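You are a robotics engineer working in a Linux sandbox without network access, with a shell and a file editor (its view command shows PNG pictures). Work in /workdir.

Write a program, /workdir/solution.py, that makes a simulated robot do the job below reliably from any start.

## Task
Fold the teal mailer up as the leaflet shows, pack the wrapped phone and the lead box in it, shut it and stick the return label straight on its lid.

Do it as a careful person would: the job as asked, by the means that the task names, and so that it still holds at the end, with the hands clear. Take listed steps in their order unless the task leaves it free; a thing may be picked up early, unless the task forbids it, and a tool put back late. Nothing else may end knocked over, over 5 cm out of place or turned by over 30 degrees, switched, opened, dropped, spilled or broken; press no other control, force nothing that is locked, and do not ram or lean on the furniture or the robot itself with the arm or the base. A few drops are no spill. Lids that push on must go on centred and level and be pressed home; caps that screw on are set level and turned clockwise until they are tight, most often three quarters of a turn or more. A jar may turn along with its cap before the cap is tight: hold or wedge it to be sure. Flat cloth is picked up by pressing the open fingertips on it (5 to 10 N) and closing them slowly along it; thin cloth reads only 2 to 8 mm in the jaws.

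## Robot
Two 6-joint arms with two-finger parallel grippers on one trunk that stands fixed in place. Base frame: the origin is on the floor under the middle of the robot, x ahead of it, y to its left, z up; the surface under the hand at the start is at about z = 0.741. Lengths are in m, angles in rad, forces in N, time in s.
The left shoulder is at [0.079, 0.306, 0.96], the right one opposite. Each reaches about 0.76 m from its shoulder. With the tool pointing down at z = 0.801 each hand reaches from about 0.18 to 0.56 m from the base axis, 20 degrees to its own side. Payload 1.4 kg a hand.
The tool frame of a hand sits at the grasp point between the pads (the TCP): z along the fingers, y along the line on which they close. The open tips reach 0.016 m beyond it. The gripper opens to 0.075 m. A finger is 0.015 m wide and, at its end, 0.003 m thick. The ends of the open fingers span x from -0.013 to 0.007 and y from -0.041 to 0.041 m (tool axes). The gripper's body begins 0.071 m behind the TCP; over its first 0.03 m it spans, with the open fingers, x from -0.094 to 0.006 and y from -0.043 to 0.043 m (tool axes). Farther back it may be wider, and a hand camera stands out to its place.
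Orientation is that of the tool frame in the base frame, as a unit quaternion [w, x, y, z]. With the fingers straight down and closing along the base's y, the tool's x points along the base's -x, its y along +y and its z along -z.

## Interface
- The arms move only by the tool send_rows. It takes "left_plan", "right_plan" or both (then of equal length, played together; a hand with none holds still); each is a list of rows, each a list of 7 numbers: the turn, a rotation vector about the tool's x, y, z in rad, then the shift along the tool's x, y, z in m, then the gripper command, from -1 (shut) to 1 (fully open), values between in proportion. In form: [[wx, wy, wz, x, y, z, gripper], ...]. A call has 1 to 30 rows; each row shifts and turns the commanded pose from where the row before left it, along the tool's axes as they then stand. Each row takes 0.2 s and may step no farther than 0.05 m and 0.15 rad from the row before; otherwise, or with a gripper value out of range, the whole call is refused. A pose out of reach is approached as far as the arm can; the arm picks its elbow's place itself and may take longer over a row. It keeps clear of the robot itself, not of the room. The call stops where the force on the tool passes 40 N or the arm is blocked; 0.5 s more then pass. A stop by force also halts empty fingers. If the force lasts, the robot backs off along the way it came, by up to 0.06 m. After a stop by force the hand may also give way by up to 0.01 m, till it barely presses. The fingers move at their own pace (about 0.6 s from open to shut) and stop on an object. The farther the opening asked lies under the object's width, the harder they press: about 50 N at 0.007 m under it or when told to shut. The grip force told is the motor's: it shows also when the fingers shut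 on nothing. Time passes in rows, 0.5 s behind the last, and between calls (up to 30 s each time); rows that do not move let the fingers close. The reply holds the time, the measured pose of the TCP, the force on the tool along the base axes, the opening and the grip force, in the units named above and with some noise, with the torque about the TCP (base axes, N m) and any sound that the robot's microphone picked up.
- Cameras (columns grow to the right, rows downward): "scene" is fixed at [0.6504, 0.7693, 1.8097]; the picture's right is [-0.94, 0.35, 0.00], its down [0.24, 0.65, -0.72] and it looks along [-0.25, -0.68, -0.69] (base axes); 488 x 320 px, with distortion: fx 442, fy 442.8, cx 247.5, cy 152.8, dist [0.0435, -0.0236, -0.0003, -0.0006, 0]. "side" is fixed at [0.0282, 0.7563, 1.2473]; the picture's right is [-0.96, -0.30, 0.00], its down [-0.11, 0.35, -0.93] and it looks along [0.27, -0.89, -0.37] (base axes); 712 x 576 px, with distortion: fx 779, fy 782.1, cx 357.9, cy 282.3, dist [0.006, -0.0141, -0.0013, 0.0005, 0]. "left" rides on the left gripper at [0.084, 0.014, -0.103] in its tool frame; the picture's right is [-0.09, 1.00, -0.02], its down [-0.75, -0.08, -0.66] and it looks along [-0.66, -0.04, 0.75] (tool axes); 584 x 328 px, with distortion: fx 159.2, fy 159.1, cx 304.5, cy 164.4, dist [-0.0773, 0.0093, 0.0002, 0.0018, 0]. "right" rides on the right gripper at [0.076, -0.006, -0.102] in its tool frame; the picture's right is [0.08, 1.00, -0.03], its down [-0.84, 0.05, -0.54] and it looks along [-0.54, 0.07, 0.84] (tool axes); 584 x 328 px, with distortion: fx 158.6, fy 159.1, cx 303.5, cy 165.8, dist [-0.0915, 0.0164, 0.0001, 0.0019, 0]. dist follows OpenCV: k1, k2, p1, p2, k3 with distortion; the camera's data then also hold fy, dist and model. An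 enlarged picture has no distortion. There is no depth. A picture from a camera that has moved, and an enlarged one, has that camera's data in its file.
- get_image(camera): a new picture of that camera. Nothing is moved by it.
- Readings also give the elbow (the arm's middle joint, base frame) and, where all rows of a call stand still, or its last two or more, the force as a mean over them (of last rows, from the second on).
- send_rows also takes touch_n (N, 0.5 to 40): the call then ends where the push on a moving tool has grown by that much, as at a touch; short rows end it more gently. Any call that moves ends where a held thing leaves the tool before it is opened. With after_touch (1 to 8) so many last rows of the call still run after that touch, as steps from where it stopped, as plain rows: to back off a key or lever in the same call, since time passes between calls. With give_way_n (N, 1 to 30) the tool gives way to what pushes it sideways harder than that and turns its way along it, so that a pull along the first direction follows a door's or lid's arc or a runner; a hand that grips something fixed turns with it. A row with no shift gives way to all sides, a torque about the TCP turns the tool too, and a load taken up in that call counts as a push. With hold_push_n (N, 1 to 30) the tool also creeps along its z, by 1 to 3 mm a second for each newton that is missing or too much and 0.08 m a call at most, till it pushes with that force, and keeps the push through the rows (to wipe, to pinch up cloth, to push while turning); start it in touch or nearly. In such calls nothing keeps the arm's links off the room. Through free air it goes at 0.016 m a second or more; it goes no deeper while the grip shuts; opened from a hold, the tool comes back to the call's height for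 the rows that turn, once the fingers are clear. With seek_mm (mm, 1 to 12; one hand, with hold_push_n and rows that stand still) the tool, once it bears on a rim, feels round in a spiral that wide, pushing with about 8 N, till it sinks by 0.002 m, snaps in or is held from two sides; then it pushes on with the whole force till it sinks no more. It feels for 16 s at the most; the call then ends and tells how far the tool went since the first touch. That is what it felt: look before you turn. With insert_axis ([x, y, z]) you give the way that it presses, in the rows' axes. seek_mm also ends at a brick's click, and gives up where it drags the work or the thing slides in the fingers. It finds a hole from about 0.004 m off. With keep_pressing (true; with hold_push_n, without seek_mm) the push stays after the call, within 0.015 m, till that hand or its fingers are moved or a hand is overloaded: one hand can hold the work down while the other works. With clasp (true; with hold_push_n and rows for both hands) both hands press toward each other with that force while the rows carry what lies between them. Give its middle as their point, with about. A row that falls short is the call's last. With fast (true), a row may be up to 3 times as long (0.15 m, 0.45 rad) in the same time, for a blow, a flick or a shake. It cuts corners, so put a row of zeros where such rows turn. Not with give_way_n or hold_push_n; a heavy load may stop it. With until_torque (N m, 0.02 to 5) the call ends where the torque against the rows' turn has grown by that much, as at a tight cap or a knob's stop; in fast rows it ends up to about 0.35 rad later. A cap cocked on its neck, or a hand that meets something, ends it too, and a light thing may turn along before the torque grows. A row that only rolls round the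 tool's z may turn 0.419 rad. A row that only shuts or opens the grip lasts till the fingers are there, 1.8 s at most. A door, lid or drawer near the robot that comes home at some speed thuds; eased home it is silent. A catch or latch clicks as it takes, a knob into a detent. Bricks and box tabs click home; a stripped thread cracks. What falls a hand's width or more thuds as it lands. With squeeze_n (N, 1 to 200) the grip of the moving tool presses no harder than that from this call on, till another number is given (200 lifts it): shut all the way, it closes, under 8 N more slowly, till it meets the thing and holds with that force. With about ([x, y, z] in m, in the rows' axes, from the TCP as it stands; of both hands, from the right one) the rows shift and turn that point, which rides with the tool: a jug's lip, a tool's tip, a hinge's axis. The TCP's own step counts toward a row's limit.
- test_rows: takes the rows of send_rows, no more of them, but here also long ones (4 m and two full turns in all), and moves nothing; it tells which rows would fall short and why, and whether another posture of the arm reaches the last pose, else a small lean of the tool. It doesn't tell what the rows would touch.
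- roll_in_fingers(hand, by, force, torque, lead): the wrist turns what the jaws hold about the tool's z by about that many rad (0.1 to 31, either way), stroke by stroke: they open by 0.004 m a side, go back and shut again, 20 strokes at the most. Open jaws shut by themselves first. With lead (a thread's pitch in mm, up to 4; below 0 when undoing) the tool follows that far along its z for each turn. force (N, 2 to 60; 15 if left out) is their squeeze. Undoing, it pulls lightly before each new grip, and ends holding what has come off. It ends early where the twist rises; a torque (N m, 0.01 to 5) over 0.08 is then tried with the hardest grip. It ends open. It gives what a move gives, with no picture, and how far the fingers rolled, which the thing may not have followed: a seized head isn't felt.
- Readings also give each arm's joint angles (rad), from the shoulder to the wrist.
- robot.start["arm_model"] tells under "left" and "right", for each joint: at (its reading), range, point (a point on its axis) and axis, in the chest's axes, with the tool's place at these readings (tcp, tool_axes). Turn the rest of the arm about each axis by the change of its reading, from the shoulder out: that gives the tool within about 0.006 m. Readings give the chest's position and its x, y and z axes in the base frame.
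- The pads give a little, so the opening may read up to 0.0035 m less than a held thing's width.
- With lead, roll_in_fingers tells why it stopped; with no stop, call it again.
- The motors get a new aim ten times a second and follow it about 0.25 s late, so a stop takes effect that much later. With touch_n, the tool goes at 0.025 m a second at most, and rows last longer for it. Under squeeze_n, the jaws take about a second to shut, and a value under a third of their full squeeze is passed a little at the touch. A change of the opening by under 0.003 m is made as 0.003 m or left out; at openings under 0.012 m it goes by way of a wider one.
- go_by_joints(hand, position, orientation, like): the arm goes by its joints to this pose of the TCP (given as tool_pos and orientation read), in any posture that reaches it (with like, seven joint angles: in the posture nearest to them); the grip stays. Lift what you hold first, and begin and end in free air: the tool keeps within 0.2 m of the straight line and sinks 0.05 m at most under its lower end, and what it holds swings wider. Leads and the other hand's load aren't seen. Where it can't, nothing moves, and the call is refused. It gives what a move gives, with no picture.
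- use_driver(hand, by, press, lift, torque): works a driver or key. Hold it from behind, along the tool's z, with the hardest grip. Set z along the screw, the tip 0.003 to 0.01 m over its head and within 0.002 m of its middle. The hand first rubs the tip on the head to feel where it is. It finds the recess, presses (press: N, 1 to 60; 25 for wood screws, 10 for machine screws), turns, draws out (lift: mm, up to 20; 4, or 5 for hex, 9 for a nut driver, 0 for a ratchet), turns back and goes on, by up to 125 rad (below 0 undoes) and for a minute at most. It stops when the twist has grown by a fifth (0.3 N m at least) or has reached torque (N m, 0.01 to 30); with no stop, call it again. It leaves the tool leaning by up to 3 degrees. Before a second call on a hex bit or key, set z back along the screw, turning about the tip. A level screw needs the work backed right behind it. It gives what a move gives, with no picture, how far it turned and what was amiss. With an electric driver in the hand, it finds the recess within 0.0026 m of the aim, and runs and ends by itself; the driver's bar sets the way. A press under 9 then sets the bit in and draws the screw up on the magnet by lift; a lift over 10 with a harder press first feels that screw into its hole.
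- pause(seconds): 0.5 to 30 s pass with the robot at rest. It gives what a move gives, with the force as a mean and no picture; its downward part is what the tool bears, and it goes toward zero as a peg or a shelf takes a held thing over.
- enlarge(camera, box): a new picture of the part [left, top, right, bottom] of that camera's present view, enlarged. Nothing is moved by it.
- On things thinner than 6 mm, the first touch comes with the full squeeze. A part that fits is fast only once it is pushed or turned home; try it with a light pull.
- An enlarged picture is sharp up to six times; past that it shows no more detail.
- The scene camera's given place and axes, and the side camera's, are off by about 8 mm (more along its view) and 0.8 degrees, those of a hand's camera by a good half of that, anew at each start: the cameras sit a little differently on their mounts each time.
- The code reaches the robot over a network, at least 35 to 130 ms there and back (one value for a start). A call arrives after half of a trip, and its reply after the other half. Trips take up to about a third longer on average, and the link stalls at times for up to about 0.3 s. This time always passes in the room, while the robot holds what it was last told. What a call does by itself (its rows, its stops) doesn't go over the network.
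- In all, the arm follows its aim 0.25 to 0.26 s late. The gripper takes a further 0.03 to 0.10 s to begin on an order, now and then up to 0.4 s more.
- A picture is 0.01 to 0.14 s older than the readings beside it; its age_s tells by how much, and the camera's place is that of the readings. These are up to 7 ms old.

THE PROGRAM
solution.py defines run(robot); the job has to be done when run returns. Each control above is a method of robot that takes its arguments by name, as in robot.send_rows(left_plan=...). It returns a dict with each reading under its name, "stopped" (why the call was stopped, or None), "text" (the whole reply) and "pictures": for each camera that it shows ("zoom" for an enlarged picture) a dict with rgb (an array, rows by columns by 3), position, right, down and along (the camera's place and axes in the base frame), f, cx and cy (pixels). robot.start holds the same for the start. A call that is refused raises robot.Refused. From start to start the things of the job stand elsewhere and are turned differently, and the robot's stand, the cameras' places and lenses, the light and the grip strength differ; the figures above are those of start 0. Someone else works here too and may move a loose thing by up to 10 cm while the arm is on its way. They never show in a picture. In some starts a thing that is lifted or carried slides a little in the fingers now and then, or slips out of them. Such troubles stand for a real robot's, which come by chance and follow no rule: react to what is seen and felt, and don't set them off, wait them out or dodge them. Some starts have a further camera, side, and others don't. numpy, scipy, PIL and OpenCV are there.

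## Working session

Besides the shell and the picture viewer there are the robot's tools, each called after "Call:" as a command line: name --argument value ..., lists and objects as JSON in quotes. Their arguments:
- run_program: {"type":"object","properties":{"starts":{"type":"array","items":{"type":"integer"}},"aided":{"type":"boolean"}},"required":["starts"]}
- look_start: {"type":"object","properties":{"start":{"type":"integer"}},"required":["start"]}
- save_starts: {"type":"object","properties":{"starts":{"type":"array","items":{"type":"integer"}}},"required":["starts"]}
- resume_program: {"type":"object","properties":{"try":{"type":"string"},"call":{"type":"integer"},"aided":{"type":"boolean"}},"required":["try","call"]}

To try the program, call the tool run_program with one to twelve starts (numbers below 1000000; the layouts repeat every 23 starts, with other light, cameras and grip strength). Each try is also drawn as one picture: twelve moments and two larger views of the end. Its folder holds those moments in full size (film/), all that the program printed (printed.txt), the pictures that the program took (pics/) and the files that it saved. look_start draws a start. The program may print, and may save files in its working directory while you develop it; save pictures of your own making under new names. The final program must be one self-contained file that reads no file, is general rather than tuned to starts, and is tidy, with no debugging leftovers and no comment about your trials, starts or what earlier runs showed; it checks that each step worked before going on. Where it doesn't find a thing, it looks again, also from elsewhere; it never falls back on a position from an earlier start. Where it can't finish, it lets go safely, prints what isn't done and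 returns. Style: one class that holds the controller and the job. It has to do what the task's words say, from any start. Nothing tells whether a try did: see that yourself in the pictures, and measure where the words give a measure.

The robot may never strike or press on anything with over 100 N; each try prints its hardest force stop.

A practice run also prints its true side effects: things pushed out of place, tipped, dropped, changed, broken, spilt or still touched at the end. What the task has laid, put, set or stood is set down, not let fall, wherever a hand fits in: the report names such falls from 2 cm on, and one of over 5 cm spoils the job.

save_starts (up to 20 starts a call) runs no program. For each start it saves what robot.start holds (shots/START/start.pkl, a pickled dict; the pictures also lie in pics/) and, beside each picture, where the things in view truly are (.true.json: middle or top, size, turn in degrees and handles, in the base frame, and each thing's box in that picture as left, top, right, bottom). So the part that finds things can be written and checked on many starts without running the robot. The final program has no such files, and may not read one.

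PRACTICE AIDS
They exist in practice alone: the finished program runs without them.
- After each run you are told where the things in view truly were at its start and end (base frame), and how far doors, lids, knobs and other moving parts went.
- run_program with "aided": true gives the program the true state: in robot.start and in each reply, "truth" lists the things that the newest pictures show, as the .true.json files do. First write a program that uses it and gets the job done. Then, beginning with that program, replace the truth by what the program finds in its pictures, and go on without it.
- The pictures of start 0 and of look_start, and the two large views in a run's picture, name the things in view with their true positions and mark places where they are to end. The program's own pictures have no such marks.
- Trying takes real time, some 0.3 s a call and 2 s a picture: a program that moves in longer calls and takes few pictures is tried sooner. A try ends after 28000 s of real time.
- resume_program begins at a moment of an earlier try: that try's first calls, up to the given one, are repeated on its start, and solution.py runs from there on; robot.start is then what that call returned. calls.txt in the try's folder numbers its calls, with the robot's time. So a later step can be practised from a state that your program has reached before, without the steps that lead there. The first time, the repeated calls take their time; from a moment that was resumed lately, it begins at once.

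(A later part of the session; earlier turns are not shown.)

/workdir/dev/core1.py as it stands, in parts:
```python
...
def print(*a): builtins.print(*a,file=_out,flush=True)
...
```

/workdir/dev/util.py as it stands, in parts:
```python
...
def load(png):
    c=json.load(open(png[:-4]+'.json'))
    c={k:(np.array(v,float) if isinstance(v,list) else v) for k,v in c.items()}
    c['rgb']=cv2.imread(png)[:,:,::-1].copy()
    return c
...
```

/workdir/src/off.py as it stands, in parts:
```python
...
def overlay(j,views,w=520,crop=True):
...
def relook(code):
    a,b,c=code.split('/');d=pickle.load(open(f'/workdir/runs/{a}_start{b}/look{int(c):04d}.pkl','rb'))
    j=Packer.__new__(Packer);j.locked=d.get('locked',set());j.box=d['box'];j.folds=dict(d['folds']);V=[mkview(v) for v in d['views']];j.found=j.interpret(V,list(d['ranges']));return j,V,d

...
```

```bash
cd /workdir; ls view | head; ls runs/126_start249/film runs/126_start249/pics | head -80; cat src/dev.py; cat dev/T; cat src/off.py | head -120
```

```text
b.png
blank_raw.png
scenes0.png
scenes1.png
sides.png
runs/126_start249/film:
00_0s.png
01_23s.png
02_55s.png
03_79s.png
04_106s.png
05_139s.png
06_184s.png
07_230s.png
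08_294s.png
09_369s.png
10_481s.png
11_574s.png

runs/126_start249/pics:
000_left.json
000_left.png
000_right.json
000_right.png
000_scene.json
000_scene.png
000_side.json
000_side.png
001_left.json
001_left.png
002_right.json
002_right.png
004_zoom.json
004_zoom.png
005_zoom.json
005_zoom.png
007_zoom.json
007_zoom.png
010_zoom.json
010_zoom.png
012_zoom.json
012_zoom.png
015_zoom.json
015_zoom.png
017_zoom.json
017_zoom.png
019_zoom.json
019_zoom.png
022_zoom.json
022_zoom.png
024_zoom.json
024_zoom.png
027_zoom.json
027_zoom.png
029_zoom.json
029_zoom.png
031_zoom.json
031_zoom.png
034_zoom.json
034_zoom.png
039_zoom.json
039_zoom.png
041_zoom.json
041_zoom.png
043_zoom.json
043_zoom.png
046_zoom.json
046_zoom.png
048_zoom.json
048_zoom.png
050_zoom.json
050_zoom.png
053_zoom.json
053_zoom.png
055_zoom.json
055_zoom.png
058_zoom.json
058_zoom.png
060_zoom.json
060_zoom.png
062_zoom.json
062_zoom.png
065_zoom.json
065_zoom.png
073_zoom.json


# ================================================================ development harness
import pickle, base64, zlib, time, sys, traceback
np.set_printoptions(suppress=True, linewidth=220, precision=1)
OUT = open('out.txt', 'w')
def vec(a, d=0): return '(' + ','.join('%.*f' % (d, x) for x in a) + ')'
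def short(n): return ''.join(w[0] for w in n.split()) if 'wing' not in n else n[0]+'W'
STRICT = False
class Spy:
    def __init__(s, robot): s.r = robot; s.n = 0; s.truth = {}; s.fresh = set(); s.take(robot.start); s.t = robot.start['time_s']
    def take(s, r, moved=True):
        if moved: s.fresh = set()
        for t in r.get('truth', []):
            n = t['name'].replace('teal mailer ', ''); s.truth[n] = t; s.fresh.add(n)
    def __getattr__(s, k):
        f = getattr(s.r, k)
        if k in ('start', 'Refused'): return f
        def g(**kw):
            r = f(**kw); s.n += 1; s.take(r, k not in ('enlarge', 'get_image', 'test_rows')); s.t = r.get('time_s', s.t)
            if k in ('send_rows', 'go_by_joints', 'pause'):
                extra = [l for l in r['text'].split('\n') if not l.startswith(('left_', 'right_', 'chest', 'time_s')) and ('joints allow' not in l or 'reach' in l or 'lean' in l) and not l.startswith('stops so far')]
                extra += [l[-90:] for l in r['text'].split('\n') if l not in extra and re.search('click|thud|sound|heard|crack', l)]
                if extra: print('  !! call', s.n, 't%.0f' % s.t, [a for a in kw if 'plan' in a], 'STOP' if r['stopped'] else '', ' '.join(extra).replace('out of reach, approached as far as the arm can','short').replace('; the commanded pose is now the measured one','')[:330], file=OUT, flush=True)
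                if r['stopped'] and STRICT and 'left the tool' not in r['text']: raise RuntimeError('force stop')
            return r
        return g
class Dev(Packer):
    saved = []
    def note(s, *a): print('[%d t%.0f c%.0f]' % (s.robot.n, s.robot.t, time.process_time()), *a, file=OUT, flush=True)
    def true_box(s):
        m = s.robot.truth['teal mailer']; return pose(1e3*np.array(m['centre']), rz(m['yaw']))
    def report(s, tag='', names=()):
        R = s.robot
        f = ' '.join('%s=%.0f%s' % (short(n), s.folds[n], '(%.0f)' % R.truth[n]['now'] if n in R.fresh else '') for n in NAMES[1:] if n in names or n in ('front wall','back wall') and s.folds[n] or abs(s.ang(n)-s.folds[n]) > 7)
        e = ''
        if 'teal mailer' in R.fresh:
            if not hasattr(s, 'G'): s.G = s.box[:3, 3] - s.true_box()[:3, 3]; s.note('gauge', s.G)
            e = 'err %s %.1f tilt %s' % ((s.box[:2, 3] - s.G[:2] - s.true_box()[:2, 3]).round(), heading(s.box) - heading(s.true_box()), R.truth['teal mailer']['tilt'])
        s.note(tag, s.box[:2, 3].round(), '%.1f' % heading(s.box), e, f)
    def interpret(s, views, ranges, or_else=()):
        before = dict(G=getattr(s,'G',None), box=s.box, folds=dict(s.folds), ranges=ranges, or_else=or_else, n=s.robot.n, views=[(v.pose, v.f, v.centre, cv2.imencode('.png', v.rgb.round().astype(np.uint8))[1]) for v in views], truth={n: s.robot.truth[n] for n in s.robot.fresh})
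        r = Packer.interpret(s, views, ranges, or_else)
        pickle.dump(dict(before, after=(s.box, s.folds)), open('look%04d.pkl' % s.robot.n, 'wb'))
        s.report('look %d %.2f' % (r.count, r.share), ranges)
        if r.share < .3 or any(abs(s.folds[n] - s.ang(n)) > 30 for n in NAMES[1:]): s.note('?? MISREAD')
        return r
    def view(s, hand, points=None, corner=None):
        v = Packer.view(s, hand, points, corner)
        if KEEP: pickle.dump(dict(view=(v.pose, v.f, v.centre, cv2.imencode('.png', v.rgb.round().astype(np.uint8))[1]), box=s.box, folds=s.folds, truth=s.robot.truth), open('view%04d.pkl' % s.robot.n, 'wb'))
        return v
    def move_both(s, paths, speed=100):
        r = Packer.move_both(s, paths, speed)
        for h in paths:
            a = s.arms[h]
            print(SIDE[h], norm(a.push), *a.joints.round(4), *s.read_joints(h), *a.sense.round(2), *s.error_terms(h, a.joints, a.sense)[1].round(2), file=open('lag.txt', 'a'))
        return r
    def where(s, hand, tag='', finger=0):
        m = [SIDE[hand], 1, 1]; B = inv(s.box)
        s.note(tag, hand[0], vec(apply(B @ s.tip(hand), (0, -SIDE[hand]*finger*500*s.reply[hand+'_finger_gap'], 0))*m, 1), 'miss', vec(B[:3, :3] @ (s.tip(hand) - s.arms[hand].goal)[:3, 3]*m), 'rot %.0f' % np.degrees(norm(untwist(inv(s.tip(hand)) @ s.arms[hand].goal)[3:])), 'F', vec(B[:3, :3] @ s.reply[hand+'_ft_force']*m), 'gap %.1f' % (1e3*s.reply[hand+'_finger_gap']),
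               ' '.join('%s=%.0f' % (short(n), s.robot.truth[n]['now']) for n in NAMES[1:] if n in s.robot.fresh and abs(s.robot.truth[n]['now']) > 2))
    def pad(s, hand, finger=1): return apply(inv(s.box) @ s.tip(hand), (0, -SIDE[hand]*finger*500*s.reply[hand+'_finger_gap'], 0))*[SIDE[hand], 1, 1]
    def ang(s, n): return s.robot.truth[n]['now'] if n in s.robot.fresh else np.nan
    def things(s):
        s.note('things', *['%s %s %.0f err %s %.0f%s' % (t.name[:4], vec(p[:2, 3]), heading(p), vec(p[:2, 3] - s.G[:2] - 1e3*np.array(s.robot.truth[t.name]['centre'][:2])), wrap(heading(p) - s.robot.truth[t.name]['yaw'], 90), '' if t.name in s.robot.fresh else '?') for t, p in s.places.items() if t.name in s.robot.truth])
    def shot(s, cam='side', half=170, p=None, save=True):
        S = s.cams.get(cam)
        if S is None: return
        q = apply(inv(s.camera_pose(S)), apply(s.box, (0, 20, 60)) if p is None else p); u = S['f']*q[:2]/q[2] + (S['cx'], S['cy']); k = half*S['f']/q[2]; H, W = S['shape']
        r = s.robot.enlarge(camera=cam, box=[int(max(0, u[0]-k*W/H)), int(max(0, u[1]-k)), int(min(W, u[0]+k*W/H)), int(min(H, u[1]+k))])
        if save: cv2.imwrite('s%04d.png' % s.robot.n, r['pictures']['zoom']['rgb'][..., ::-1])
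    def peek(s, tag='', *names):
        s.shot(); s.shot('scene', save=False); R = s.robot
        for h in HANDS:
            if not {'front wall','back wall',*names} <= R.fresh: R.get_image(camera=h)
        B = inv(s.box); m = R.truth['teal mailer']
        loc = lambda n: vec(apply(B, 1e3*np.array(R.truth[n]['centre']) + s.G)) if n in R.fresh else '?'
        s.note(tag, loc('teal mailer'), 'yaw %.0f tilt %s' % (m['yaw'] - heading(s.box), m['tilt']), *[short(n) + loc(n) for n in names], *['%s=%.0f' % (short(n), R.truth[n]['now']) for n in NAMES[1:] if n in R.fresh and abs(R.truth[n]['now']) > 2 and (abs(R.truth[n]['now'] - s.folds[n]) > 6 or n in NAMES[1:3] or n[-3:] == 'top' and s.folds[n] < 90)])
    def snap(s, hand, points=None):
        v = s.view(hand, points); cv2.imwrite('s%04d.png' % s.robot.n, np.uint8(v.rgb[::-1, ::-1, ::-1]))
    def see(s, hand, tag='', finger=0):
        s.peek(); s.robot.fresh = set(); s.where(hand, tag, finger)
    def trial(s, name):
        done = s.__dict__.setdefault('tried', set())
        if name in done or name not in TRIAL: return False
        done.add(name); on = int(s.arms['left'].zero[0]*1000) % TRIAL[name] == 0
        if on: s.note('TRIAL', name)
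        return on
    def ok(s, x): assert x
    def adopt(s):
        s.peek('adopt'); m = s.true_box(); s.box = pose(np.r_[m[:2, 3] + s.G[:2], s.box[2, 3]], m[:3, :3])
        for n in NAMES[1:]: s.folds[n] = s.robot.truth[n]['now'] if n in s.robot.fresh else s.folds[n]
    def checkpoint(s, name):
        d = {k: v for k, v in s.__dict__.items() if k not in ('robot', 'reply')}; d['places'] = {t.name: p for t, p in s.places.items()}
        pickle.dump(dict(d=d, n=s.robot.n, key=s.reply['left_joint angles']+s.reply['right_joint angles']), open('ck_%s.pkl' % name, 'wb')); s.note('== checkpoint', name, 'call', s.robot.n)
def run(robot):
    spy = Spy(robot); stages = STAGES
    if RESUME:
        key = np.array(robot.start['left_joint angles']+robot.start['right_joint angles'])
        ck = min(pickle.loads(zlib.decompress(base64.b64decode(RESUME))), key=lambda c: abs(key-c['key']).max())
        job = Dev.__new__(Dev); job.__dict__.update(ck['d']); job.robot = spy; job.reply = robot.start; spy.n = ck['n']; job.clicks = 0
        for a in job.arms.values(): a.source = getattr(a, 'source', None)
        job.places = {t: ck['d']['places'][t.name] for t in (PHONE, LEAD_BOX, LABEL) if t.name in ck['d'].get('places', {})}
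    else:
        job = Dev(spy); job.cams = {k: dict({a: b for a, b in v.items() if a != 'rgb'}, shape=v['rgb'].shape[:2]) for k, v in robot.start['pictures'].items()}
    try:
        for name in stages:
            assert any(job.attempt(getattr(job, name)) for _ in range(3)); job.wait(0.5); job.checkpoint(name)
    except Exception:
        job.note('FAILED', repr(sys.exc_info()[1]), [(f.name, f.lineno) for f in traceback.extract_tb(sys.exc_info()[2])][1:])

        job.wait(0.5)
        for n in NAMES[1:]: job.folds[n] = spy.truth[n]['now'] if n in spy.truth else job.folds[n]
        job.checkpoint('fail')
#!/bin/bash
# run python from stdin with off.py loaded
rm -f /workdir/view/a.png; cd /workdir/src; (echo "from off import *"; cat) > /workdir/src/tmp0.py; python3 tmp0.py
import pickle,glob,sys,numpy as np,cv2
sys.path.insert(0,'/workdir/src')
from lib import *
from rep import *
np.set_printoptions(suppress=True, linewidth=220, precision=1)
def job(run,name):
    f=sorted(glob.glob(f'/workdir/runs/{run}*/ck_{name}.pkl'))[0]
    j=Packer.__new__(Packer);j.__dict__.update(pickle.load(open(f,'rb'))['d']);j.note=print;return j
def mkview(t):
    rgb=cv2.imdecode(t[3],1).astype(np.float32);return View(t[0],t[1],t[2],rgb,*Packer.find_teal(rgb))
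G=np.array(list(product(np.arange(-208,210,6.),np.arange(-112,280,6.),[0])));G=np.vstack([G[panel_at(G)<255],EDGES.place-0.6*EDGES.outward]);GP=panel_at(G);G,GP=G[GP<255],GP[GP<255]
def skin(j,folds=None):
    f=(j.box@panel_frames(folds or j.folds))[GP];return np.einsum('nij,nj->ni',f[:,:3,:3],G)+f[:,:3,3]
def sbox(p,lo,hi):
    b=abs(p-np.add(lo,hi)/2)-np.subtract(hi,lo)/2;return norm(np.maximum(b,0),axis=1)+np.minimum(b.max(1),0)
def sdf(T,gap,pts):
    p=apply(inv(T),pts);d=-p[:,2];Z=[0,14,28,47,61,70,86]
    e=np.interp(d,Z,[-6,-18,-30,-47,-70,-98,-98]);t=np.minimum(np.interp(d,Z,[2.3,4.5,6.7,14,20,24,24]),max(43-gap/2,12));y=abs(p[:,1])-gap/2
    b=np.c_[np.maximum(p[:,0]-6,(e-p[:,0])*.72),np.maximum(-y if gap>1 else -9,(y-t)*.97),np.maximum(-d,d-86)]
    cyl=np.c_[norm(p[:,:2]-(-44,0),axis=1)-32,abs(d-160)-55]
    S=lambda b:norm(np.maximum(b,0),axis=1)+np.minimum(b.max(1),0)
    return dict(fin=S(b),body=np.minimum(sbox(p,(-98,-43,-108),(6,43,-86)),S(cyl)),cam=np.minimum(sbox(p,(70,-25,-150),(103,25,-112)),sbox(p,(-20,-6,-140),(75,6,-125))))
def short(n): return ''.join(w[0] for w in n.split()) if 'wing' not in n else n[0]+'W'
def cmd(j,h,a,s=1):
    q=j.solve(h,a.pose);return j.chain(h,q+s*np.array(a.push)@j.jacobian(h,q)[:3]/STIFFNESS)
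def apart(j,h,a,b,modes=((0,0),(1,1))):
    R=[]
    for s,t in modes:
        A,B=cmd(j,h,a,s),cmd(j,OTHER[h],b,t)
        seg=lambda P:np.vstack([np.linspace(a,b,12) for a,b in zip(P[2:],P[3:])])
        R.append((min(d.min() for d in sdf(B[0],b.gap,j.bulk(Aim(A[0],a.gap))).values()),norm(seg(A[1])[:,None]-seg(B[1]),axis=2).min()))
    return np.min(R,axis=0)
def rate(j,hand,aim,folds=None,lim=8):
    """short text of what is tight at an aim"""
    out=[];gap=aim.gap or 0
    s=j.shortfall(hand,aim.pose,aim.push)
    if s>.6: out.append('REACH%.0f'%s)
    B=j.bulk(Aim(aim.pose,gap));h=B[2*len(FINGER):,2].min()-j.box[2,3]
    if h<32: out.append('table%.0f'%h)
    for k,d in sdf(aim.pose,gap,skin(j,folds)).items():
        for i,n in enumerate(NAMES):
            m=d[GP==i].min()
            if m<(lim if k!='fin' else lim/2): out.append('%s/%s%.0f'%(k[0],short(n),m))
    o=j.arms[OTHER[hand]];m,k=apart(j,hand,Aim(aim.pose,gap,aim.push),Aim(o.goal,o.gap,o.push))
    if m<25: out.append('OTHER%.0f'%m)
    if k<100: out.append('ARMS%.0f'%k)
    return ' '.join(out)
class Dry(Packer):
    def read_joints(s,h): return s.arms[h].joints
    def send(s,p): return True
    def wait(s,t): pass
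    def squeeze(s,h,f,gap=0):
        s.arms[h].gap=gap;return 1.8
    def shot(s,*a,**k): pass
    def where(s,*a,**k): pass
    snap=report=things=peek=see=checkpoint=where
    def ang(s,n): return 0
    def opening(s,h): return s.arms[h].gap
    def look(s,*names,**k):
        for n in names: s.folds[n]=88
    def settle(s,*a): pass
    def trial(s,*a): pass
    def against(s,hand,name,angle,*a,**k):
        r=Packer.against(s,hand,name,angle,*a,**k);i0=NAMES.index(name);p=apply(inv(s.box@panel_frames({**s.folds,name:angle})[i0]),s.bulk(r)[:2*len(FINGER)]);p=p[panel_at(p)==i0];s.touch[r.pose.tobytes()]=abs(p[p[:,2].argmax(),:2]).round();s.memo[r.pose.tobytes()]={name:angle};return r
    def track(s,hand,aim,count):
        m=s.memo.get(aim.pose.tobytes(),{})
        r=rate(s,hand,Aim(aim.pose,s.arms[hand].gap if aim.gap is None else aim.gap),{**s.folds,**m},s.lim)
        if r and r!=s.last: print(' ',hand[0],(apply(inv(s.box),aim.pose[:3,3])*(SIDE[hand],1,1)).round().astype(int),*[round(x) for x in m.values()],r,s.touch.get(aim.pose.tobytes(),''))
        s.last=r
        try: return Packer.track(s,hand,aim,count)
        except Unfinished: s.arms[hand].goal=aim.pose;s.arms[hand].joints=s.solve(hand,aim.pose);print('  UNREACHABLE');return []
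def dry(run,name,X=400,Y=0,yaw=-90,**folds):
    j=job(run,name);j.__class__=Dry;j.memo={};j.touch={};j.lim=8;j.note=lambda *a:0;j.last='';j.box=pose((X,Y,j.box[2,3]),rz(yaw))
    for n in NAMES: j.folds[n]=folds.get(short(n),0)
    for h,a in j.arms.items(): a.goal=j.rest_pose(h);a.joints=j.solve(h,a.goal);a.push=np.zeros(3);a.astray=False
    return j
def overlay(j,views,w=520,crop=True):
    r=[]
    for v in views:
        im=np.clip(v.rgb*1.25,0,255).astype(np.uint8)[...,::-1].copy();im[v.vote==0]=im[v.vote==0]//2+(60,0,60);k=3;im=cv2.resize(im,None,fx=k,fy=k)
        px=j.visible_edges(v,j.box,j.folds)[1]
        for p in px: cv2.circle(im,tuple(np.int32(p*k+1).tolist()),2,(0,0,255),-1)
        if crop and len(px):
            c=(px.min(0)+px.max(0))/2*k;h=(np.ptp(px,axis=0)/(1,.7)).max()*k*.58
            im=cv2.getRectSubPix(im,(int(2*h),int(1.4*h)),tuple(c))
        r.append(cv2.resize(im[::-1,::-1],(w,int(.7*w)),interpolation=cv2.INTER_AREA))
    return np.hstack(r)
def relook(code):
    a,b,c=code.split('/');d=pickle.load(open(f'/workdir/runs/{a}_start{b}/look{int(c):04d}.pkl','rb'))
    j=Packer.__new__(Packer);j.locked=d.get('locked',set());j.box=d['box'];j.folds=dict(d['folds']);V=[mkview(v) for v in d['views']];j.found=j.interpret(V,list(d['ranges']));return j,V,d

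import json
def pics(run):
    R=[]
    for f in sorted(glob.glob(f'/workdir/runs/{run}/pics/*_zoom.json'),key=lambda f:int(f.split('/')[-1].split('_')[0])):
        c=json.load(open(f));c['n']=int(f.split('/')[-1].split('_')[0]);c['file']=f[:-4]+'png';R.append(c)
    return R
def picview(c):
    rgb=cv2.GaussianBlur(cv2.imread(c['file'])[...,::-1].astype(np.float32),(0,0),.7)
    return View(Packer.camera_pose(c),c['f'],np.array([c['cx'],c['cy']]),rgb,None,None)
def surveys(run):
    P=pics(run);R=[];k=0
    while k<len(P)-3:
        if all(P[k+i]['n']==P[k]['n']+i and norm(np.subtract(P[k+i]['position'],P[k]['position']))<.002 for i in range(4)): R.append(P[k:k+4]);k+=4
        else: k+=1
    return R
def ortho(views,around,half):
    steps=np.arange(-half,half+1.);grid=np.dstack([*np.meshgrid(steps,steps),np.zeros((len(steps),)*2)])+around
    return cv2.GaussianBlur(np.max([Packer.sample(v.rgb,Packer.project(v,grid),0) for v in views],axis=0),(0,0),.7)
```

```bash
cd /workdir; dev/T <<'E'
import json
R=[]
for code in ('126/249/277','126/249/349','126/243/239'):
    j,V,d=relook(code)
    print(code,j.folds['back wall'],{k:(round(v['now'],1)) for k,v in d['truth'].items() if 'now' in v and abs(v['now'])>1})
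    R.append(overlay(j,V,480))
cv2.imwrite('/workdir/view/a.png',np.vstack(R))
E
grep -n "enlarge" runs/126_start249/calls.txt | grep -i "side" | sed -n 1,30p | cut -c1-160; grep -i "mailer" runs/126_start249/printed.txt | head; python3 - <<'E'
import json,glob
for s in (249,243,236,115,128,252,231,242):
    import pickle
    d=pickle.load(open(sorted(glob.glob(f'/workdir/runs/126_start{s}/look*.pkl'))[0],'rb'))
    print(s,{k:v.get('size') for k,v in d['truth'].items() if k in('teal mailer',)})
E
```

```text
126/249/277 69.4084917082083 {'right back ear': -10.2, 'left lid wing': 15.6}
126/249/349 66.68133709596934 {'left lid wing': 15.6, 'left back ear': -8.8}
126/243/239 84.59975308998564 {'right back ear': -10.2, 'left lid wing': 19.3}
249 {'teal mailer': [0.181, 0.112, 0.002]}
243 {'teal mailer': [0.181, 0.112, 0.002]}
236 {'teal mailer': [0.181, 0.112, 0.002]}
115 {'teal mailer': [0.181, 0.112, 0.002]}
128 {'teal mailer': [0.181, 0.112, 0.002]}
252 {'teal mailer': [0.181, 0.112, 0.002]}
231 {'teal mailer': [0.181, 0.112, 0.002]}
242 {'teal mailer': [0.181, 0.112, 0.002]}
```

View /workdir/view/a.png

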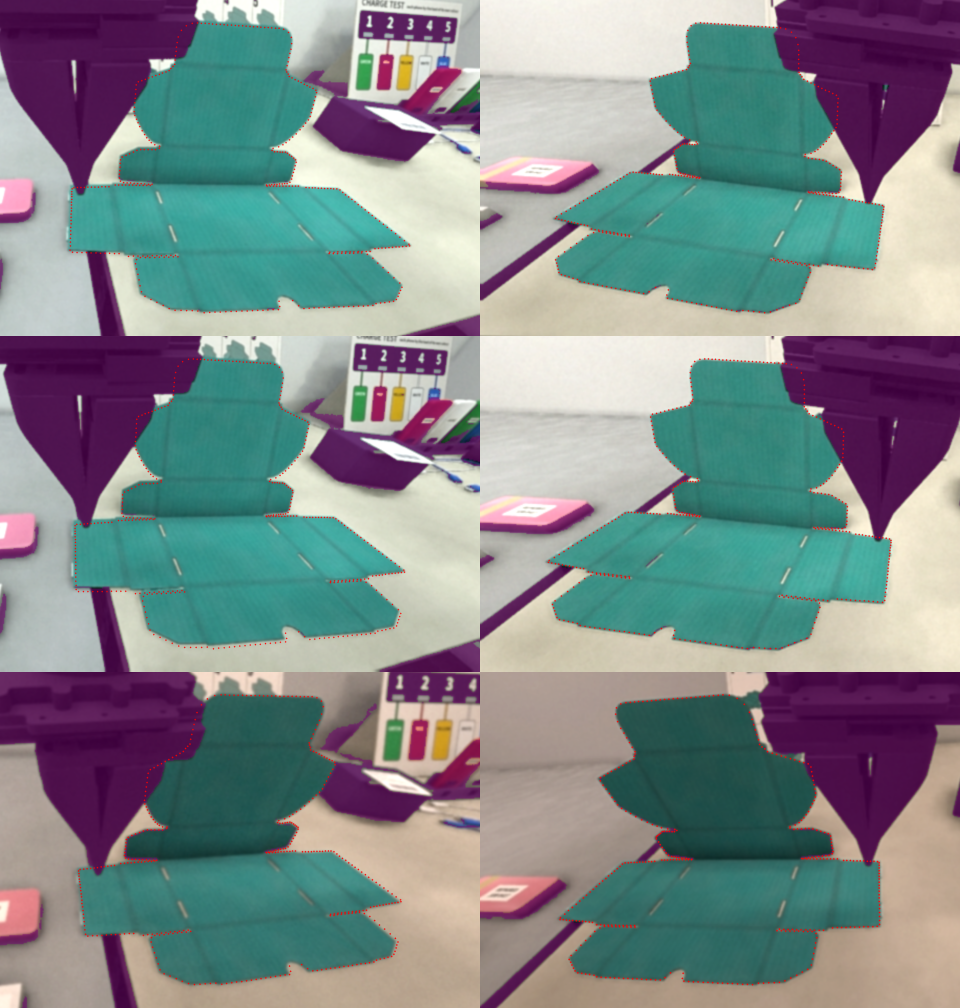

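```bash
cd /workdir; ls runs/126_start249/pics | grep png | sed -n '/^26/,/^29/p' | tr '\n' ' '; sed -n 266,280p runs/126_start249/calls.txt | cut -c1-200; python3 - <<'E'
import cv2,numpy as np,glob
T=[]
for s,n in ((249,268),(249,340),(243,230),(236,221)):
    f=glob.glob(f'/workdir/runs/126_start{s}/pics/{n:03d}_zoom.png')
    if f: T.append(cv2.resize(cv2.imread(f[0]),(560,450)))
T+= [0*T[0]]*(len(T)%2)
cv2.imwrite('/workdir/view/a.png',np.vstack([np.hstack(T[k:k+2]) for k in range(0,len(T),2)]))
E
```

```text
260_zoom.png 272_zoom.png 286_zoom.png 287_zoom.png 296_zoom.png 266 396.2 s send_rows
267 399.8 s pause
268 399.9 s enlarge
269 403.4 s send_rows
270 406.6 s send_rows
271 408.3 s send_rows
272 409.3 s send_rows
273 411.7 s send_rows
274 413.1 s send_rows
275 417.1 s send_rows
276 417.1 s enlarge
277 417.2 s enlarge
278 421.7 s send_rows
279 423.7 s send_rows
280 423.8 s enlarge
```

View /workdir/view/a.png

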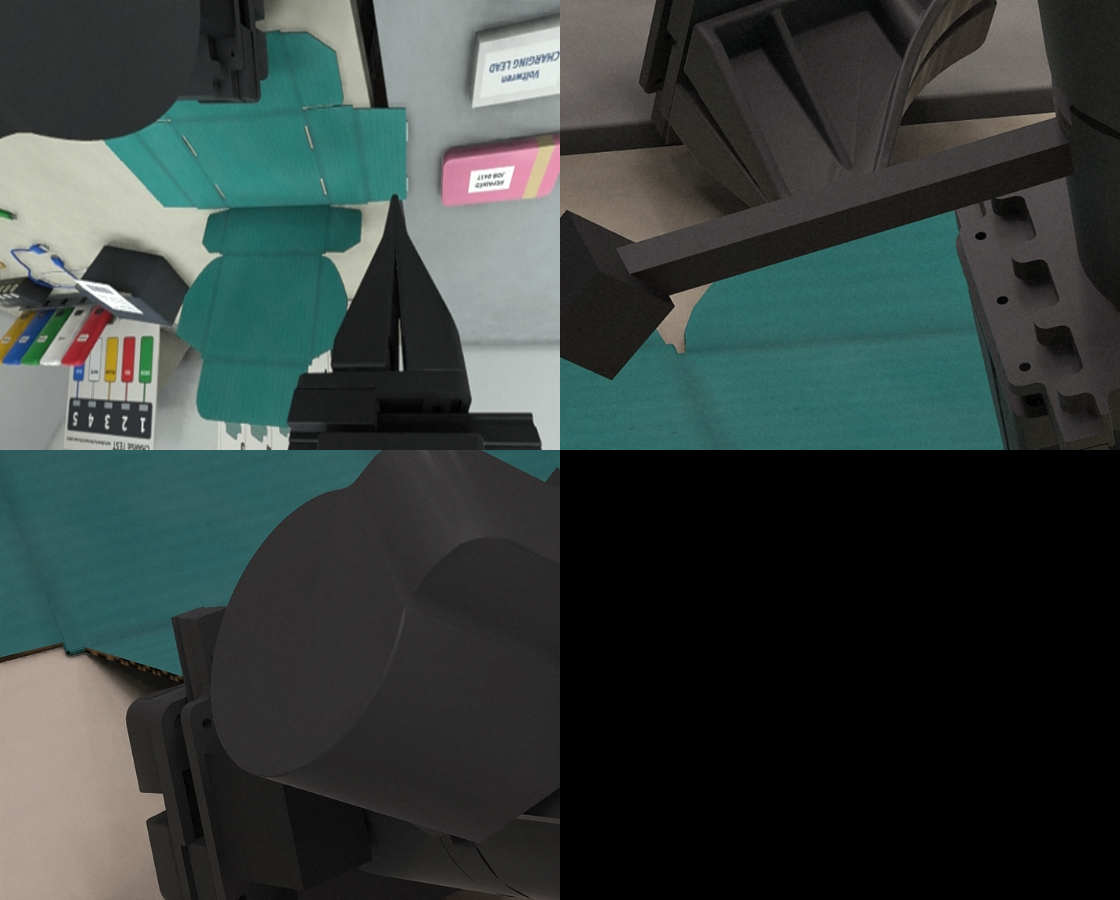

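```bash
cd /workdir/src; cat build.py x_exp.py final.py; cat b_ctl.py
```

```text
#!/usr/bin/env python3
# build.py stage1,stage2 [resume: runprefix(es) checkpointname] ; env KEEP=1 saves all views
import sys,glob,os,pickle,zlib,base64
os.chdir('/workdir/src')
src=''.join(open(f).read() for f in sorted(glob.glob('[a-z]_*.py')))
res=''
ALL='calibrate,make_room,fold_back_wall,fold_front_wall,fold_all_ears,fold_sides,pack,fold_flaps,shut,stick_label,inspect'.split(',')
if ':' in sys.argv[1]:
    a,b=sys.argv[1].split(':');sys.argv[1]=','.join(ALL[ALL.index(a) if a else 0:ALL.index(b)+1 if b else None])
if len(sys.argv)>2:
    cks=[]
    for p in sys.argv[2].split(','):
        for f in sorted(glob.glob(f'/workdir/runs/{p}*/ck_{sys.argv[3]}.pkl')):
            cks.append(pickle.load(open(f,'rb')));print(f.split('/')[3],'call',cks[-1]['n'])
    res=base64.b64encode(zlib.compress(pickle.dumps(cks))).decode()
open('/workdir/solution.py','w').write(src+open('dev.py').read()+f"STAGES={sys.argv[1].split(',')!r}\nTRIAL=dict({os.environ.get('TRIAL','')})\nKEEP={os.environ.get('KEEP','')!r}\nRESUME={res!r}\n")
open('/workdir/src/lib.py','w').write(src)
compile(open('/workdir/solution.py').read(),'solution.py','exec')

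    def lerr(self,top,tag=''):
        t=self.robot.truth['return label'];T=pose(1e3*np.array(t['centre'])+self.G,rz(t['yaw']));self.note(tag,'label err',vec((inv(T)@top)[:3,3],1),'%.1f'%wrap(heading(top)-t['yaw']),'' if 'return label' in self.robot.fresh else '?')

    def lab(self,tag,cam='side'):
        self.shot(cam,55,apply(self.box,(20,-10,65)),False);self.shot('scene',save=False);t=self.robot.truth['return label'];m=self.robot.truth['lid']
        self.note(tag,'label',vec(apply(inv(self.box),1e3*np.array(t['centre'])+self.G)),'%.0f'%(t['yaw']-heading(self.box)),'tilt',t['tilt'],t['foot_top_z'],'lid',vec(apply(inv(self.box),1e3*np.array(m['centre'])+self.G)),m['now'])

    def grips(self):
        L=[(566,-201,-99),(481,-386,-92),(534,-435,-103),(376,-322,-71),(577,-269,-122),(339,-300,-90)]
        goal=self.box@pose((20,0,57))
        for x,y,yaw in L:
            top=pose((x,y,self.box[2,3]+74),rz(yaw))
            above=[pose(top[:3,3]+(-40,0,90),rz(-90)@rx(back)@DOWN) for back in (10,0,20,30)]
            self.fly("right",Aim(min(above,key=lambda spot:round(self.shortfall("right",spot))),OPEN),160)
            for grip in product((-30,-15,0,15,30,45),(90,-90)):
                p,q=self.flattest(top,grip),max(20,self.flattest(goal,grip))
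                if max(p,q)>45: continue
                A=self.flight(self.arms['right'].goal,self.on_label(top,grip,p,-60,0,26),150)+[self.on_label(top,grip,p)]
                B=self.flight(A[-1].pose,self.on_label(goal,grip,q),155)
                r=[]
                for aims in (A,A+B):
                    self.answer='-';self.passable('right',aims);r.append(self.answer.replace('\n',' ')[:170])
                self.note(x,y,yaw,grip,p,q,r[0],'|',r[1] if r[1]!=r[0] else '')

    def botch(self):
        def p(l, f=2): return self.at('left', 0, 58 - 85 * sin(l), 60 + 85 * cos(l), 30, max(-10, l / 2 - 20), 90, 0, push=(0, 0, -f))
        def pinch(lid, tuck, gap=0, radius=25, push=(0, 0, -3)): return self.on_tuck(15, lid, tuck, radius, lid + tuck, gap, 0, push)
        t = self.folds['tuck flap']
        self.fly('left', pinch(2, t, 30, 75, (0, 0, 0)), 220); self.move('left', pinch(2, t, 30, 25, (0, 0, 0)), pinch(2, t, 13, 25, (0, 0, 0))); self.squeeze('left', 20)
        self.move('left', pinch(2, t), pinch(20, 45), pinch(48, 35), speed=30); self.move('left', pinch(28, 45), speed=30); self.release('left', 30); self.move('left', pinch(28, 45, 30, 70, (0, 0, 0)))
        self.fly('left', p(15, 0), 220); self.move('left', *map(p, (30, 45, 60, 75, 90)), p(90, 5), speed=30); self.move('left', p(70, 0), p(40, 0)); self.fly('left', self.at('left', 150, -60, 170), 170)
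        self.ready(*HANDS); self.folds.update({"lid": 55, "tuck flap": 45}); self.look("lid", "tuck flap")

    def probe(self):
        self.folds.update({'left wall top':80,'left inner wall':100});self.fold_side('left')
#!/usr/bin/env python3
# writes the finished program (no dev calls) to /workdir/solution.py
import glob,os,re
os.chdir('/workdir/src')
src=''.join(open(f).read() for f in sorted(glob.glob('[a-w]_*.py')))
DEV=r'self\.(see|peek|shot|where|note|things|snap|lab|lerr|report|ang|trial)\('
out=[]
for l in src.split('\n'):
    if re.match(r'\s*'+DEV,l) or l.endswith('# dev'): continue
    assert not re.search(DEV,l),l
    out.append(l.replace(' as why:',':'))
src='\n'.join(out).rstrip()+'\n\n\ndef run(robot):\n    Packer(robot).work()\n'
compile(src,'solution.py','exec')
open('/workdir/solution.py','w').write(src)
print(len(src.split('\n')),'lines; over 120:',[i+1 for i,l in enumerate(src.split('\n')) if len(l)>120])
    # ------------------------------------------------------------ kinematics

    def set_up_arm(self, hand):
        model = self.reply["arm_model"][hand]
        chest = np.array(self.reply["chest position"])
        axes = np.array(model["axis"])[JOINTS]
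        camera = self.robot.get_image(camera=hand)["pictures"][hand]
        self.arms[hand] = SimpleNamespace(
            zero=np.array(model["at"])[JOINTS], limits=np.array(model["range"])[JOINTS].T,
            points=1e3 * (np.array(model["point"])[JOINTS] + chest), axes=axes / norm(axes, axis=1)[:, None],
            tool=pose(1e3 * (model["tcp"] + chest), squared(model["tool_axes"])) @ TIP,
            mount=inv(self.read_pose(hand)) @ self.camera_pose(camera),
            lens=(camera["f"], np.array([camera["cx"], camera["cy"]]), np.array(camera["rgb"].shape[1::-1])),
            errors=np.zeros((5, 6)), base=np.eye(4), gap=OPEN, source=None)
        self.resync(hand)

    def read_pose(self, hand):
        w, x, y, z = self.reply[hand + "_orientation"]
        axes = Rotation.from_quat([x, y, z, w]).as_matrix()
        return pose(1e3 * np.array(self.reply[hand + "_tool_pos"]), axes) @ TIP

    def read_joints(self, hand):
        return np.array(self.reply[hand + "_joint angles"])[JOINTS]

    def resync(self, hand):
        """Take the arm's measured state as the commanded one, as the robot does after a stop."""
        arm = self.arms[hand]
        arm.command, arm.joints, arm.sent = self.read_pose(hand), self.read_joints(hand), self.read_joints(hand)
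        arm.sense, arm.push, arm.astray = np.zeros(6), np.zeros(3), False
        arm.goal = self.tip(hand)

    def chain(self, hand, joints):
        """The pose of an ideal arm's hand, and a point and the direction of each joint's axis."""
        arm = self.arms[hand]
        turn, shift, points, axes = np.eye(3), np.zeros(3), np.zeros((6, 3)), np.zeros((6, 3))
        for i in range(6):
            points[i], axes[i] = turn @ arm.points[i] + shift, turn @ arm.axes[i]
            turn = turn @ rot(arm.axes[i] * (joints[i] - arm.zero[i]))
            shift = points[i] - turn @ arm.points[i]
        return pose(shift, turn) @ arm.tool, points, axes

    def jacobian(self, hand, joints):
        frame, points, axes = self.chain(hand, joints)
        return np.vstack([np.cross(axes, frame[:3, 3] - points).T, axes.T])

    def error_terms(self, hand, joints, sense):
        """What the joints' errors are proportional to: one, load, travel, way of the last move."""
        frame, points, axes = self.chain(hand, joints)
        centres = np.vstack([(points[1:-1] + points[2:]) / 2, apply(frame, (-40, 0, -106))])
        load = np.zeros(6)
        for i in range(1, 6):
            moment = LINK_MASS[i - 1:] @ (centres[i - 1:] - points[i])
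            load[i] = 9.81e-3 * (axes[i, 1] * moment[0] - axes[i, 0] * moment[1])
        return np.array([np.ones(6), load, joints - self.arms[hand].zero, sense])

    def tip(self, hand, joints=None):
        """Where the hand truly is at these joint readings (the present ones if left out)."""
        arm = self.arms[hand]
        joints = self.read_joints(hand) if joints is None else joints
        offsets = (arm.errors[:4] * self.error_terms(hand, joints, arm.sense)).sum(0)
        return arm.base @ self.chain(hand, joints + offsets)[0]

    def rough_joints(self, hand, goal):
        mirror = np.array([1, SIDE[hand], 1])
        wrist = mirror * (apply(goal, WRIST) - self.arms[hand].points[0])
        swing = np.arctan2(wrist[1], wrist[0])
        x, _, z = (mirror * goal[:3, :3].T) @ rot([0, 0, swing])
        pitch = np.arctan2(z[0], -z[2])
        level = -np.array([np.cos(pitch), 0, np.sin(pitch)])
        return [swing, 0.4, 2, np.pi - 2.4 - pitch, np.arccos(z[1]), np.arctan2(x @ np.cross(z, level), x @ level)]

    def solve(self, hand, goal, joints=None):
        """Joint readings that put the hand at a pose; at a joint's limit the orientation gives way."""
        arm = self.arms[hand]
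        low, high = arm.limits[0] + 0.05, arm.limits[1] - 0.05
        low[2] = 0.7 * STRETCHED
        joints = np.clip(self.rough_joints(hand, goal) if joints is None else joints, low, high)
        weight = np.array([1, 1, 1, 30, 30, 30])
        for _ in range(30):
            now = self.tip(hand, joints)
            miss = weight * np.r_[(goal - now)[:3, 3], log(goal[:3, :3] @ now[:3, :3].T)]
            slope = weight[:, None] * self.jacobian(hand, joints)
            for _ in range(2):
                step = np.linalg.solve(slope.T @ slope + np.eye(6), slope.T @ miss)
                slope = slope * ~((joints <= low) & (step < 0) | (joints >= high) & (step > 0))
            joints = np.clip(joints + step / max(1, abs(step).max() / 0.4), low, high)
            if abs(step).max() < 1e-3:
                break
        return joints

    @staticmethod
    def bulk(aim):
        """Points on a hand's fingers, body and camera."""
        finger = FINGER + (0, aim.gap / 2, 0)
        return apply(aim.pose, np.vstack([finger, finger * (1, -1, 1), HAND_BODY]))

    def shortfall(self, hand, goal, push=(0, 0, 0)):
        """By how many mm plus degrees a pose lies beyond easy reach, or too near the robot's stand."""
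        joints = self.solve(hand, goal)
        miss = untwist(inv(goal) @ self.tip(hand, joints))
        frame, points, _ = self.chain(hand, joints + push @ self.jacobian(hand, joints)[:3] / STIFFNESS)
        cramped = max(0, 25 - clearance(apply(frame, HAND_BODY), *STAND), 78 - clearance(points[3:4], *STAND))
        return norm(miss[:3]) + np.degrees(norm(miss[3:]) + max(0, STRETCHED - joints[2])) + cramped

    # ------------------------------------------------------------ motion

    def call(self, control, **arguments):
        self.reply = getattr(self.robot, control)(**arguments)
        self.clicks += self.reply["text"].count("click")
        if control == "send_rows" and self.reply["stopped"] and "left the tool" not in self.reply["text"]:
            for hand in HANDS:
                self.resync(hand)
            raise Disturbed("a hand met something")

    def move(self, hand, *aims, speed=100):
        self.move_both({hand: aims}, speed)

    def move_both(self, paths, speed=100):
        """Take hands through aims on straight lines, in step; nothing moves if one of them is out of reach."""
        states = {hand: dict(vars(self.arms[hand])) for hand in paths}
        tracks = {hand: [] for hand in paths}
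        try:
            for aims in zip(*paths.values()):
                legs = {hand: aim if isinstance(aim, Aim) else Aim(aim) for hand, aim in zip(paths, aims)}
                count = max(self.row_count(hand, aim, speed) for hand, aim in legs.items())
                for hand, aim in legs.items():
                    tracks[hand] += self.track(hand, aim, count)
        except OutOfReach:
            for hand, state in states.items():
                vars(self.arms[hand]).update(state)
            raise
        self.send({hand: self.commands(track) for hand, track in tracks.items()})

    def row_count(self, hand, aim, speed):
        arm = self.arms[hand]
        change = untwist(inv(arm.goal) @ aim.pose)
        stroke = 0 if aim.gap is None else abs(aim.gap - arm.gap)
        return int(np.ceil(max(0.5, norm(change[:3]) / (0.2 * speed), stroke / min(20, 0.4 * speed),
                               norm(change[3:]) / min(0.13, 0.05 + speed / 2500), norm(aim.push - arm.push) / 4)))

    def track(self, hand, aim, count):
        """Joints, their step, the extra command against friction and load, and the gap, row by row."""
        arm = self.arms[hand]
        start, first = arm.goal, arm.joints
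        gap = arm.gap if aim.gap is None else aim.gap
        wide = norm(log(start[:3, :3].T @ aim.pose[:3, :3])) > 1.2
        last = self.solve(hand, aim.pose) if wide else None
        rows = []
        for share in np.arange(1, count + 1) / count:
            goal = blend(start, aim.pose, share)
            if wide and share < 1:
                goal[:3, :3] = self.tip(hand, first + share * (last - first))[:3, :3]
            step = self.solve(hand, goal, arm.joints) - arm.joints if not np.allclose(start, aim.pose) else np.zeros(6)
            arm.joints = arm.joints + step
            if norm((self.tip(hand, arm.joints) - goal)[:3, 3]) > 25:
                raise OutOfReach(f"a place is out of the {hand} arm's reach")
            arm.sense = np.clip(arm.sense + np.clip(step / 0.0015, -1.2, 1.2), -1, 1)
            push = arm.push + share * (aim.push - arm.push)
            extra = arm.sense * DEAD_BAND + push @ self.jacobian(hand, arm.joints)[:3] / STIFFNESS
            rows.append((arm.joints, step, extra, arm.gap + share * (gap - arm.gap)))
        arm.goal, arm.gap, arm.push = aim.pose, gap, np.array(aim.push, float)
        return rows

    @staticmethod
    def commands(track):
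        """Commanded joints and gaps; the wrist is led by its lag, and each call is eased out."""
        rows = []
        for k, (joints, step, extra, gap) in enumerate(track):
            if k == len(track) - 1 or len(rows) % 30 == 28:
                rows += [(joints + extra - (0.3 - LAG * 2 / 3) * step, gap), (joints + extra, gap)]
            else:
                rows.append((joints + extra + LAG * (step + track[k + 1][1]) / 2, gap))
        return rows

    def send(self, plans):
        """Play commanded joints and gaps as rows; go on where a row falls short or a grip is lost."""
        rows, marks = {hand: [] for hand in plans}, []
        for index, steps in enumerate(zip(*plans.values())):
            starts, ends = {hand: self.arms[hand].command @ inv(TIP) for hand in plans}, {}
            for hand, (joints, _) in zip(plans, steps):
                low, high = self.arms[hand].limits
                self.arms[hand].sent = np.clip(joints, low + 0.015, high - 0.015)
                self.arms[hand].command = self.chain(hand, self.arms[hand].sent)[0]
                ends[hand] = self.arms[hand].command @ inv(TIP)
            changes = [untwist(inv(starts[hand]) @ ends[hand]) for hand in plans]
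            parts = 1 + int(max(max(norm(c[:3]) / 49, norm(c[3:]) / 0.149) for c in changes))
            stops = [{hand: blend(starts[hand], ends[hand], k / parts) for hand in plans} for k in range(parts + 1)]
            for before, after in zip(stops, stops[1:]):
                marks.append((index, after))
                for hand, (_, gap) in zip(plans, steps):
                    change = untwist(inv(before[hand]) @ after[hand])
                    rows[hand].append(np.r_[change[3:], change[:3] / 1e3, 2 * gap / OPEN - 1].clip(-1, 1).tolist())
        for k in range(0, len(marks), 30):
            self.call("send_rows", **{hand + "_plan": rows[hand][k:k + 30] for hand in plans})
            slip = re.search(r"row (\d+).*left the tool", self.reply["text"])
            short = re.search(r"(left|right) hand out of reach.*?row (\d+)", self.reply["text"])
            if slip:
                index, rest = marks[k + int(slip[1]) - 1][0], {}
                for hand, arm in self.arms.items():
                    arm.command = self.read_pose(hand)
                    rest[hand] = plans.get(hand, [(arm.sent, arm.gap)] * (marks[-1][0] + 1))[index:]
                return self.send(rest)
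            if short:
                index, reached = marks[k + int(short[2]) - 1]
                for hand in plans:
                    self.arms[hand].command, self.arms[hand].astray = reached[hand] @ TIP, True
                return self.send({hand: plan[index + 1:] for hand, plan in plans.items()})

    def settle(self, hand, tolerance=1.2):
        """Work off what friction has left between a free hand and its goal."""
        arm = self.arms[hand]
        trim = np.zeros(6)
        for _ in range(7):
            miss = arm.joints - self.read_joints(hand)
            if norm(self.jacobian(hand, arm.joints)[:3] @ miss) < tolerance:
                break
            sense = np.where(abs(miss) > 0.002, np.sign(miss), arm.sense)
            trim = np.where(sense == arm.sense, trim + 0.8 * miss * (abs(miss) > 0.002), 0).clip(-0.03, 0.03)
            arm.sense = sense
            self.send({hand: [(arm.joints + sense * DEAD_BAND + trim, arm.gap)] * 2})

    def grip(self, hand, gap):
        arm = self.arms[hand]
        self.move(hand, Aim(arm.goal, gap, arm.push))

    def squeeze(self, hand, force, gap=0):
        """Close the fingers with a limited force."""
        self.arms[hand].gap = gap
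        self.call("send_rows", **{hand + "_plan": [[0] * 6 + [2 * gap / OPEN - 1]] * 2}, squeeze_n=force)

    def release(self, hand, gap):
        self.squeeze(hand, 200, gap)
        self.arms[hand].source = None

    def opening(self, hand):
        return 1e3 * self.reply[hand + "_finger_gap"]

    def wait(self, seconds):
        self.call("pause", seconds=seconds)

    def at(self, hand, u, v, w, out=0, back=0, roll=0, gap=0, finger=0, push=(0, 0, 0)):
        """An aim in the mailer's frame, mirrored for the left hand, so that u runs to the hand's own side.

        The wrist leans by `out` to that side and by `back` toward the front; `roll` turns the camera
        to that side. The place is that of the outer (finger 1) or inner (-1) pad's end, or of their middle.
        """
        sign = SIDE[hand]
        frame = self.box @ pose((sign * u, v, w), ry(sign * out) @ rx(back) @ rz(sign * roll) @ DOWN)
        return Aim(frame @ pose((0, sign * finger * gap / 2, 0)), gap,
                   self.box[:3, :3] @ np.multiply(push, (sign, 1, 1)))

    def recommand(self, hand):
        """Make the robot's commanded pose for a free hand the one reckoned here, if the two have parted."""
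        arm = self.arms[hand]
        if not arm.astray and norm((self.tip(hand) - arm.goal)[:3, 3]) < 12:
            return
        self.note('astray', hand, arm.astray, (self.tip(hand) - arm.goal)[:3, 3])
        tool = arm.command @ inv(TIP)
        try:
            self.call("go_by_joints", hand=hand, like=np.insert(arm.sent, 2, 0).tolist(),
                      position=(tool[:3, 3] / 1e3).tolist(),
                      orientation=np.roll(Rotation.from_matrix(tool[:3, :3]).as_quat(), 1).tolist())
        except self.robot.Refused as why:
            self.note('refused', why)
            arm.command = self.chain(hand, self.read_joints(hand) + arm.sense * DEAD_BAND)[0]
        arm.astray = False

    def flight(self, start, aim, height):
        """The aims that lead up to a height over the table, across, and down to an aim."""
        over = [raised(frame, max(0, self.box[2, 3] + height - frame[2, 3])) for frame in (start, aim.pose)]
        return [Aim(over[0]), Aim(over[1], aim.gap), aim]

    def fly(self, hand, aim, height):
        arm = self.arms[hand]
        aims = self.flight(arm.goal, aim, height)
        if not np.allclose(aims[0].pose, arm.goal) or arm.push.any():
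            self.move(hand, aims[0], speed=200)
        self.recommand(hand)
        self.move(hand, *aims, speed=200)
        if arm.astray:
            self.recommand(hand)

    def passable(self, hand, aims):
        """Whether the robot finds that a hand would get through some aims; nothing moves."""
        arm = self.arms[hand]
        state = dict(vars(arm))
        try:
            track = [row for aim in aims for row in self.track(hand, aim, self.row_count(hand, aim, 200))]
        except OutOfReach:
            return False
        finally:
            vars(arm).update(state)
        stops = [arm.command] + [self.chain(hand, track[round(k)][0])[0] for k in np.linspace(0, len(track) - 1, 30)]
        changes = [untwist(TIP @ inv(before) @ after @ inv(TIP)) for before, after in zip(stops, stops[1:])]
        try:
            answer = self.robot.test_rows(**{hand + "_plan": [[*c[3:], *c[:3] / 1e3, 0] for c in changes]})["text"]
        except self.robot.Refused as why:
            self.note('refused', why)
            return False
        self.note(answer[:150])
        return "every row is in reach" in answer

    def rest_pose(self, hand):
        sign = SIDE[hand]
        return pose((330, -30 - 290 * sign, self.box[2, 3] + 210), rz(-90) @ ry(20 * sign) @ rx(10) @ DOWN)

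    def park(self, hand):
        self.fly(hand, Aim(self.rest_pose(hand)), 180)
```

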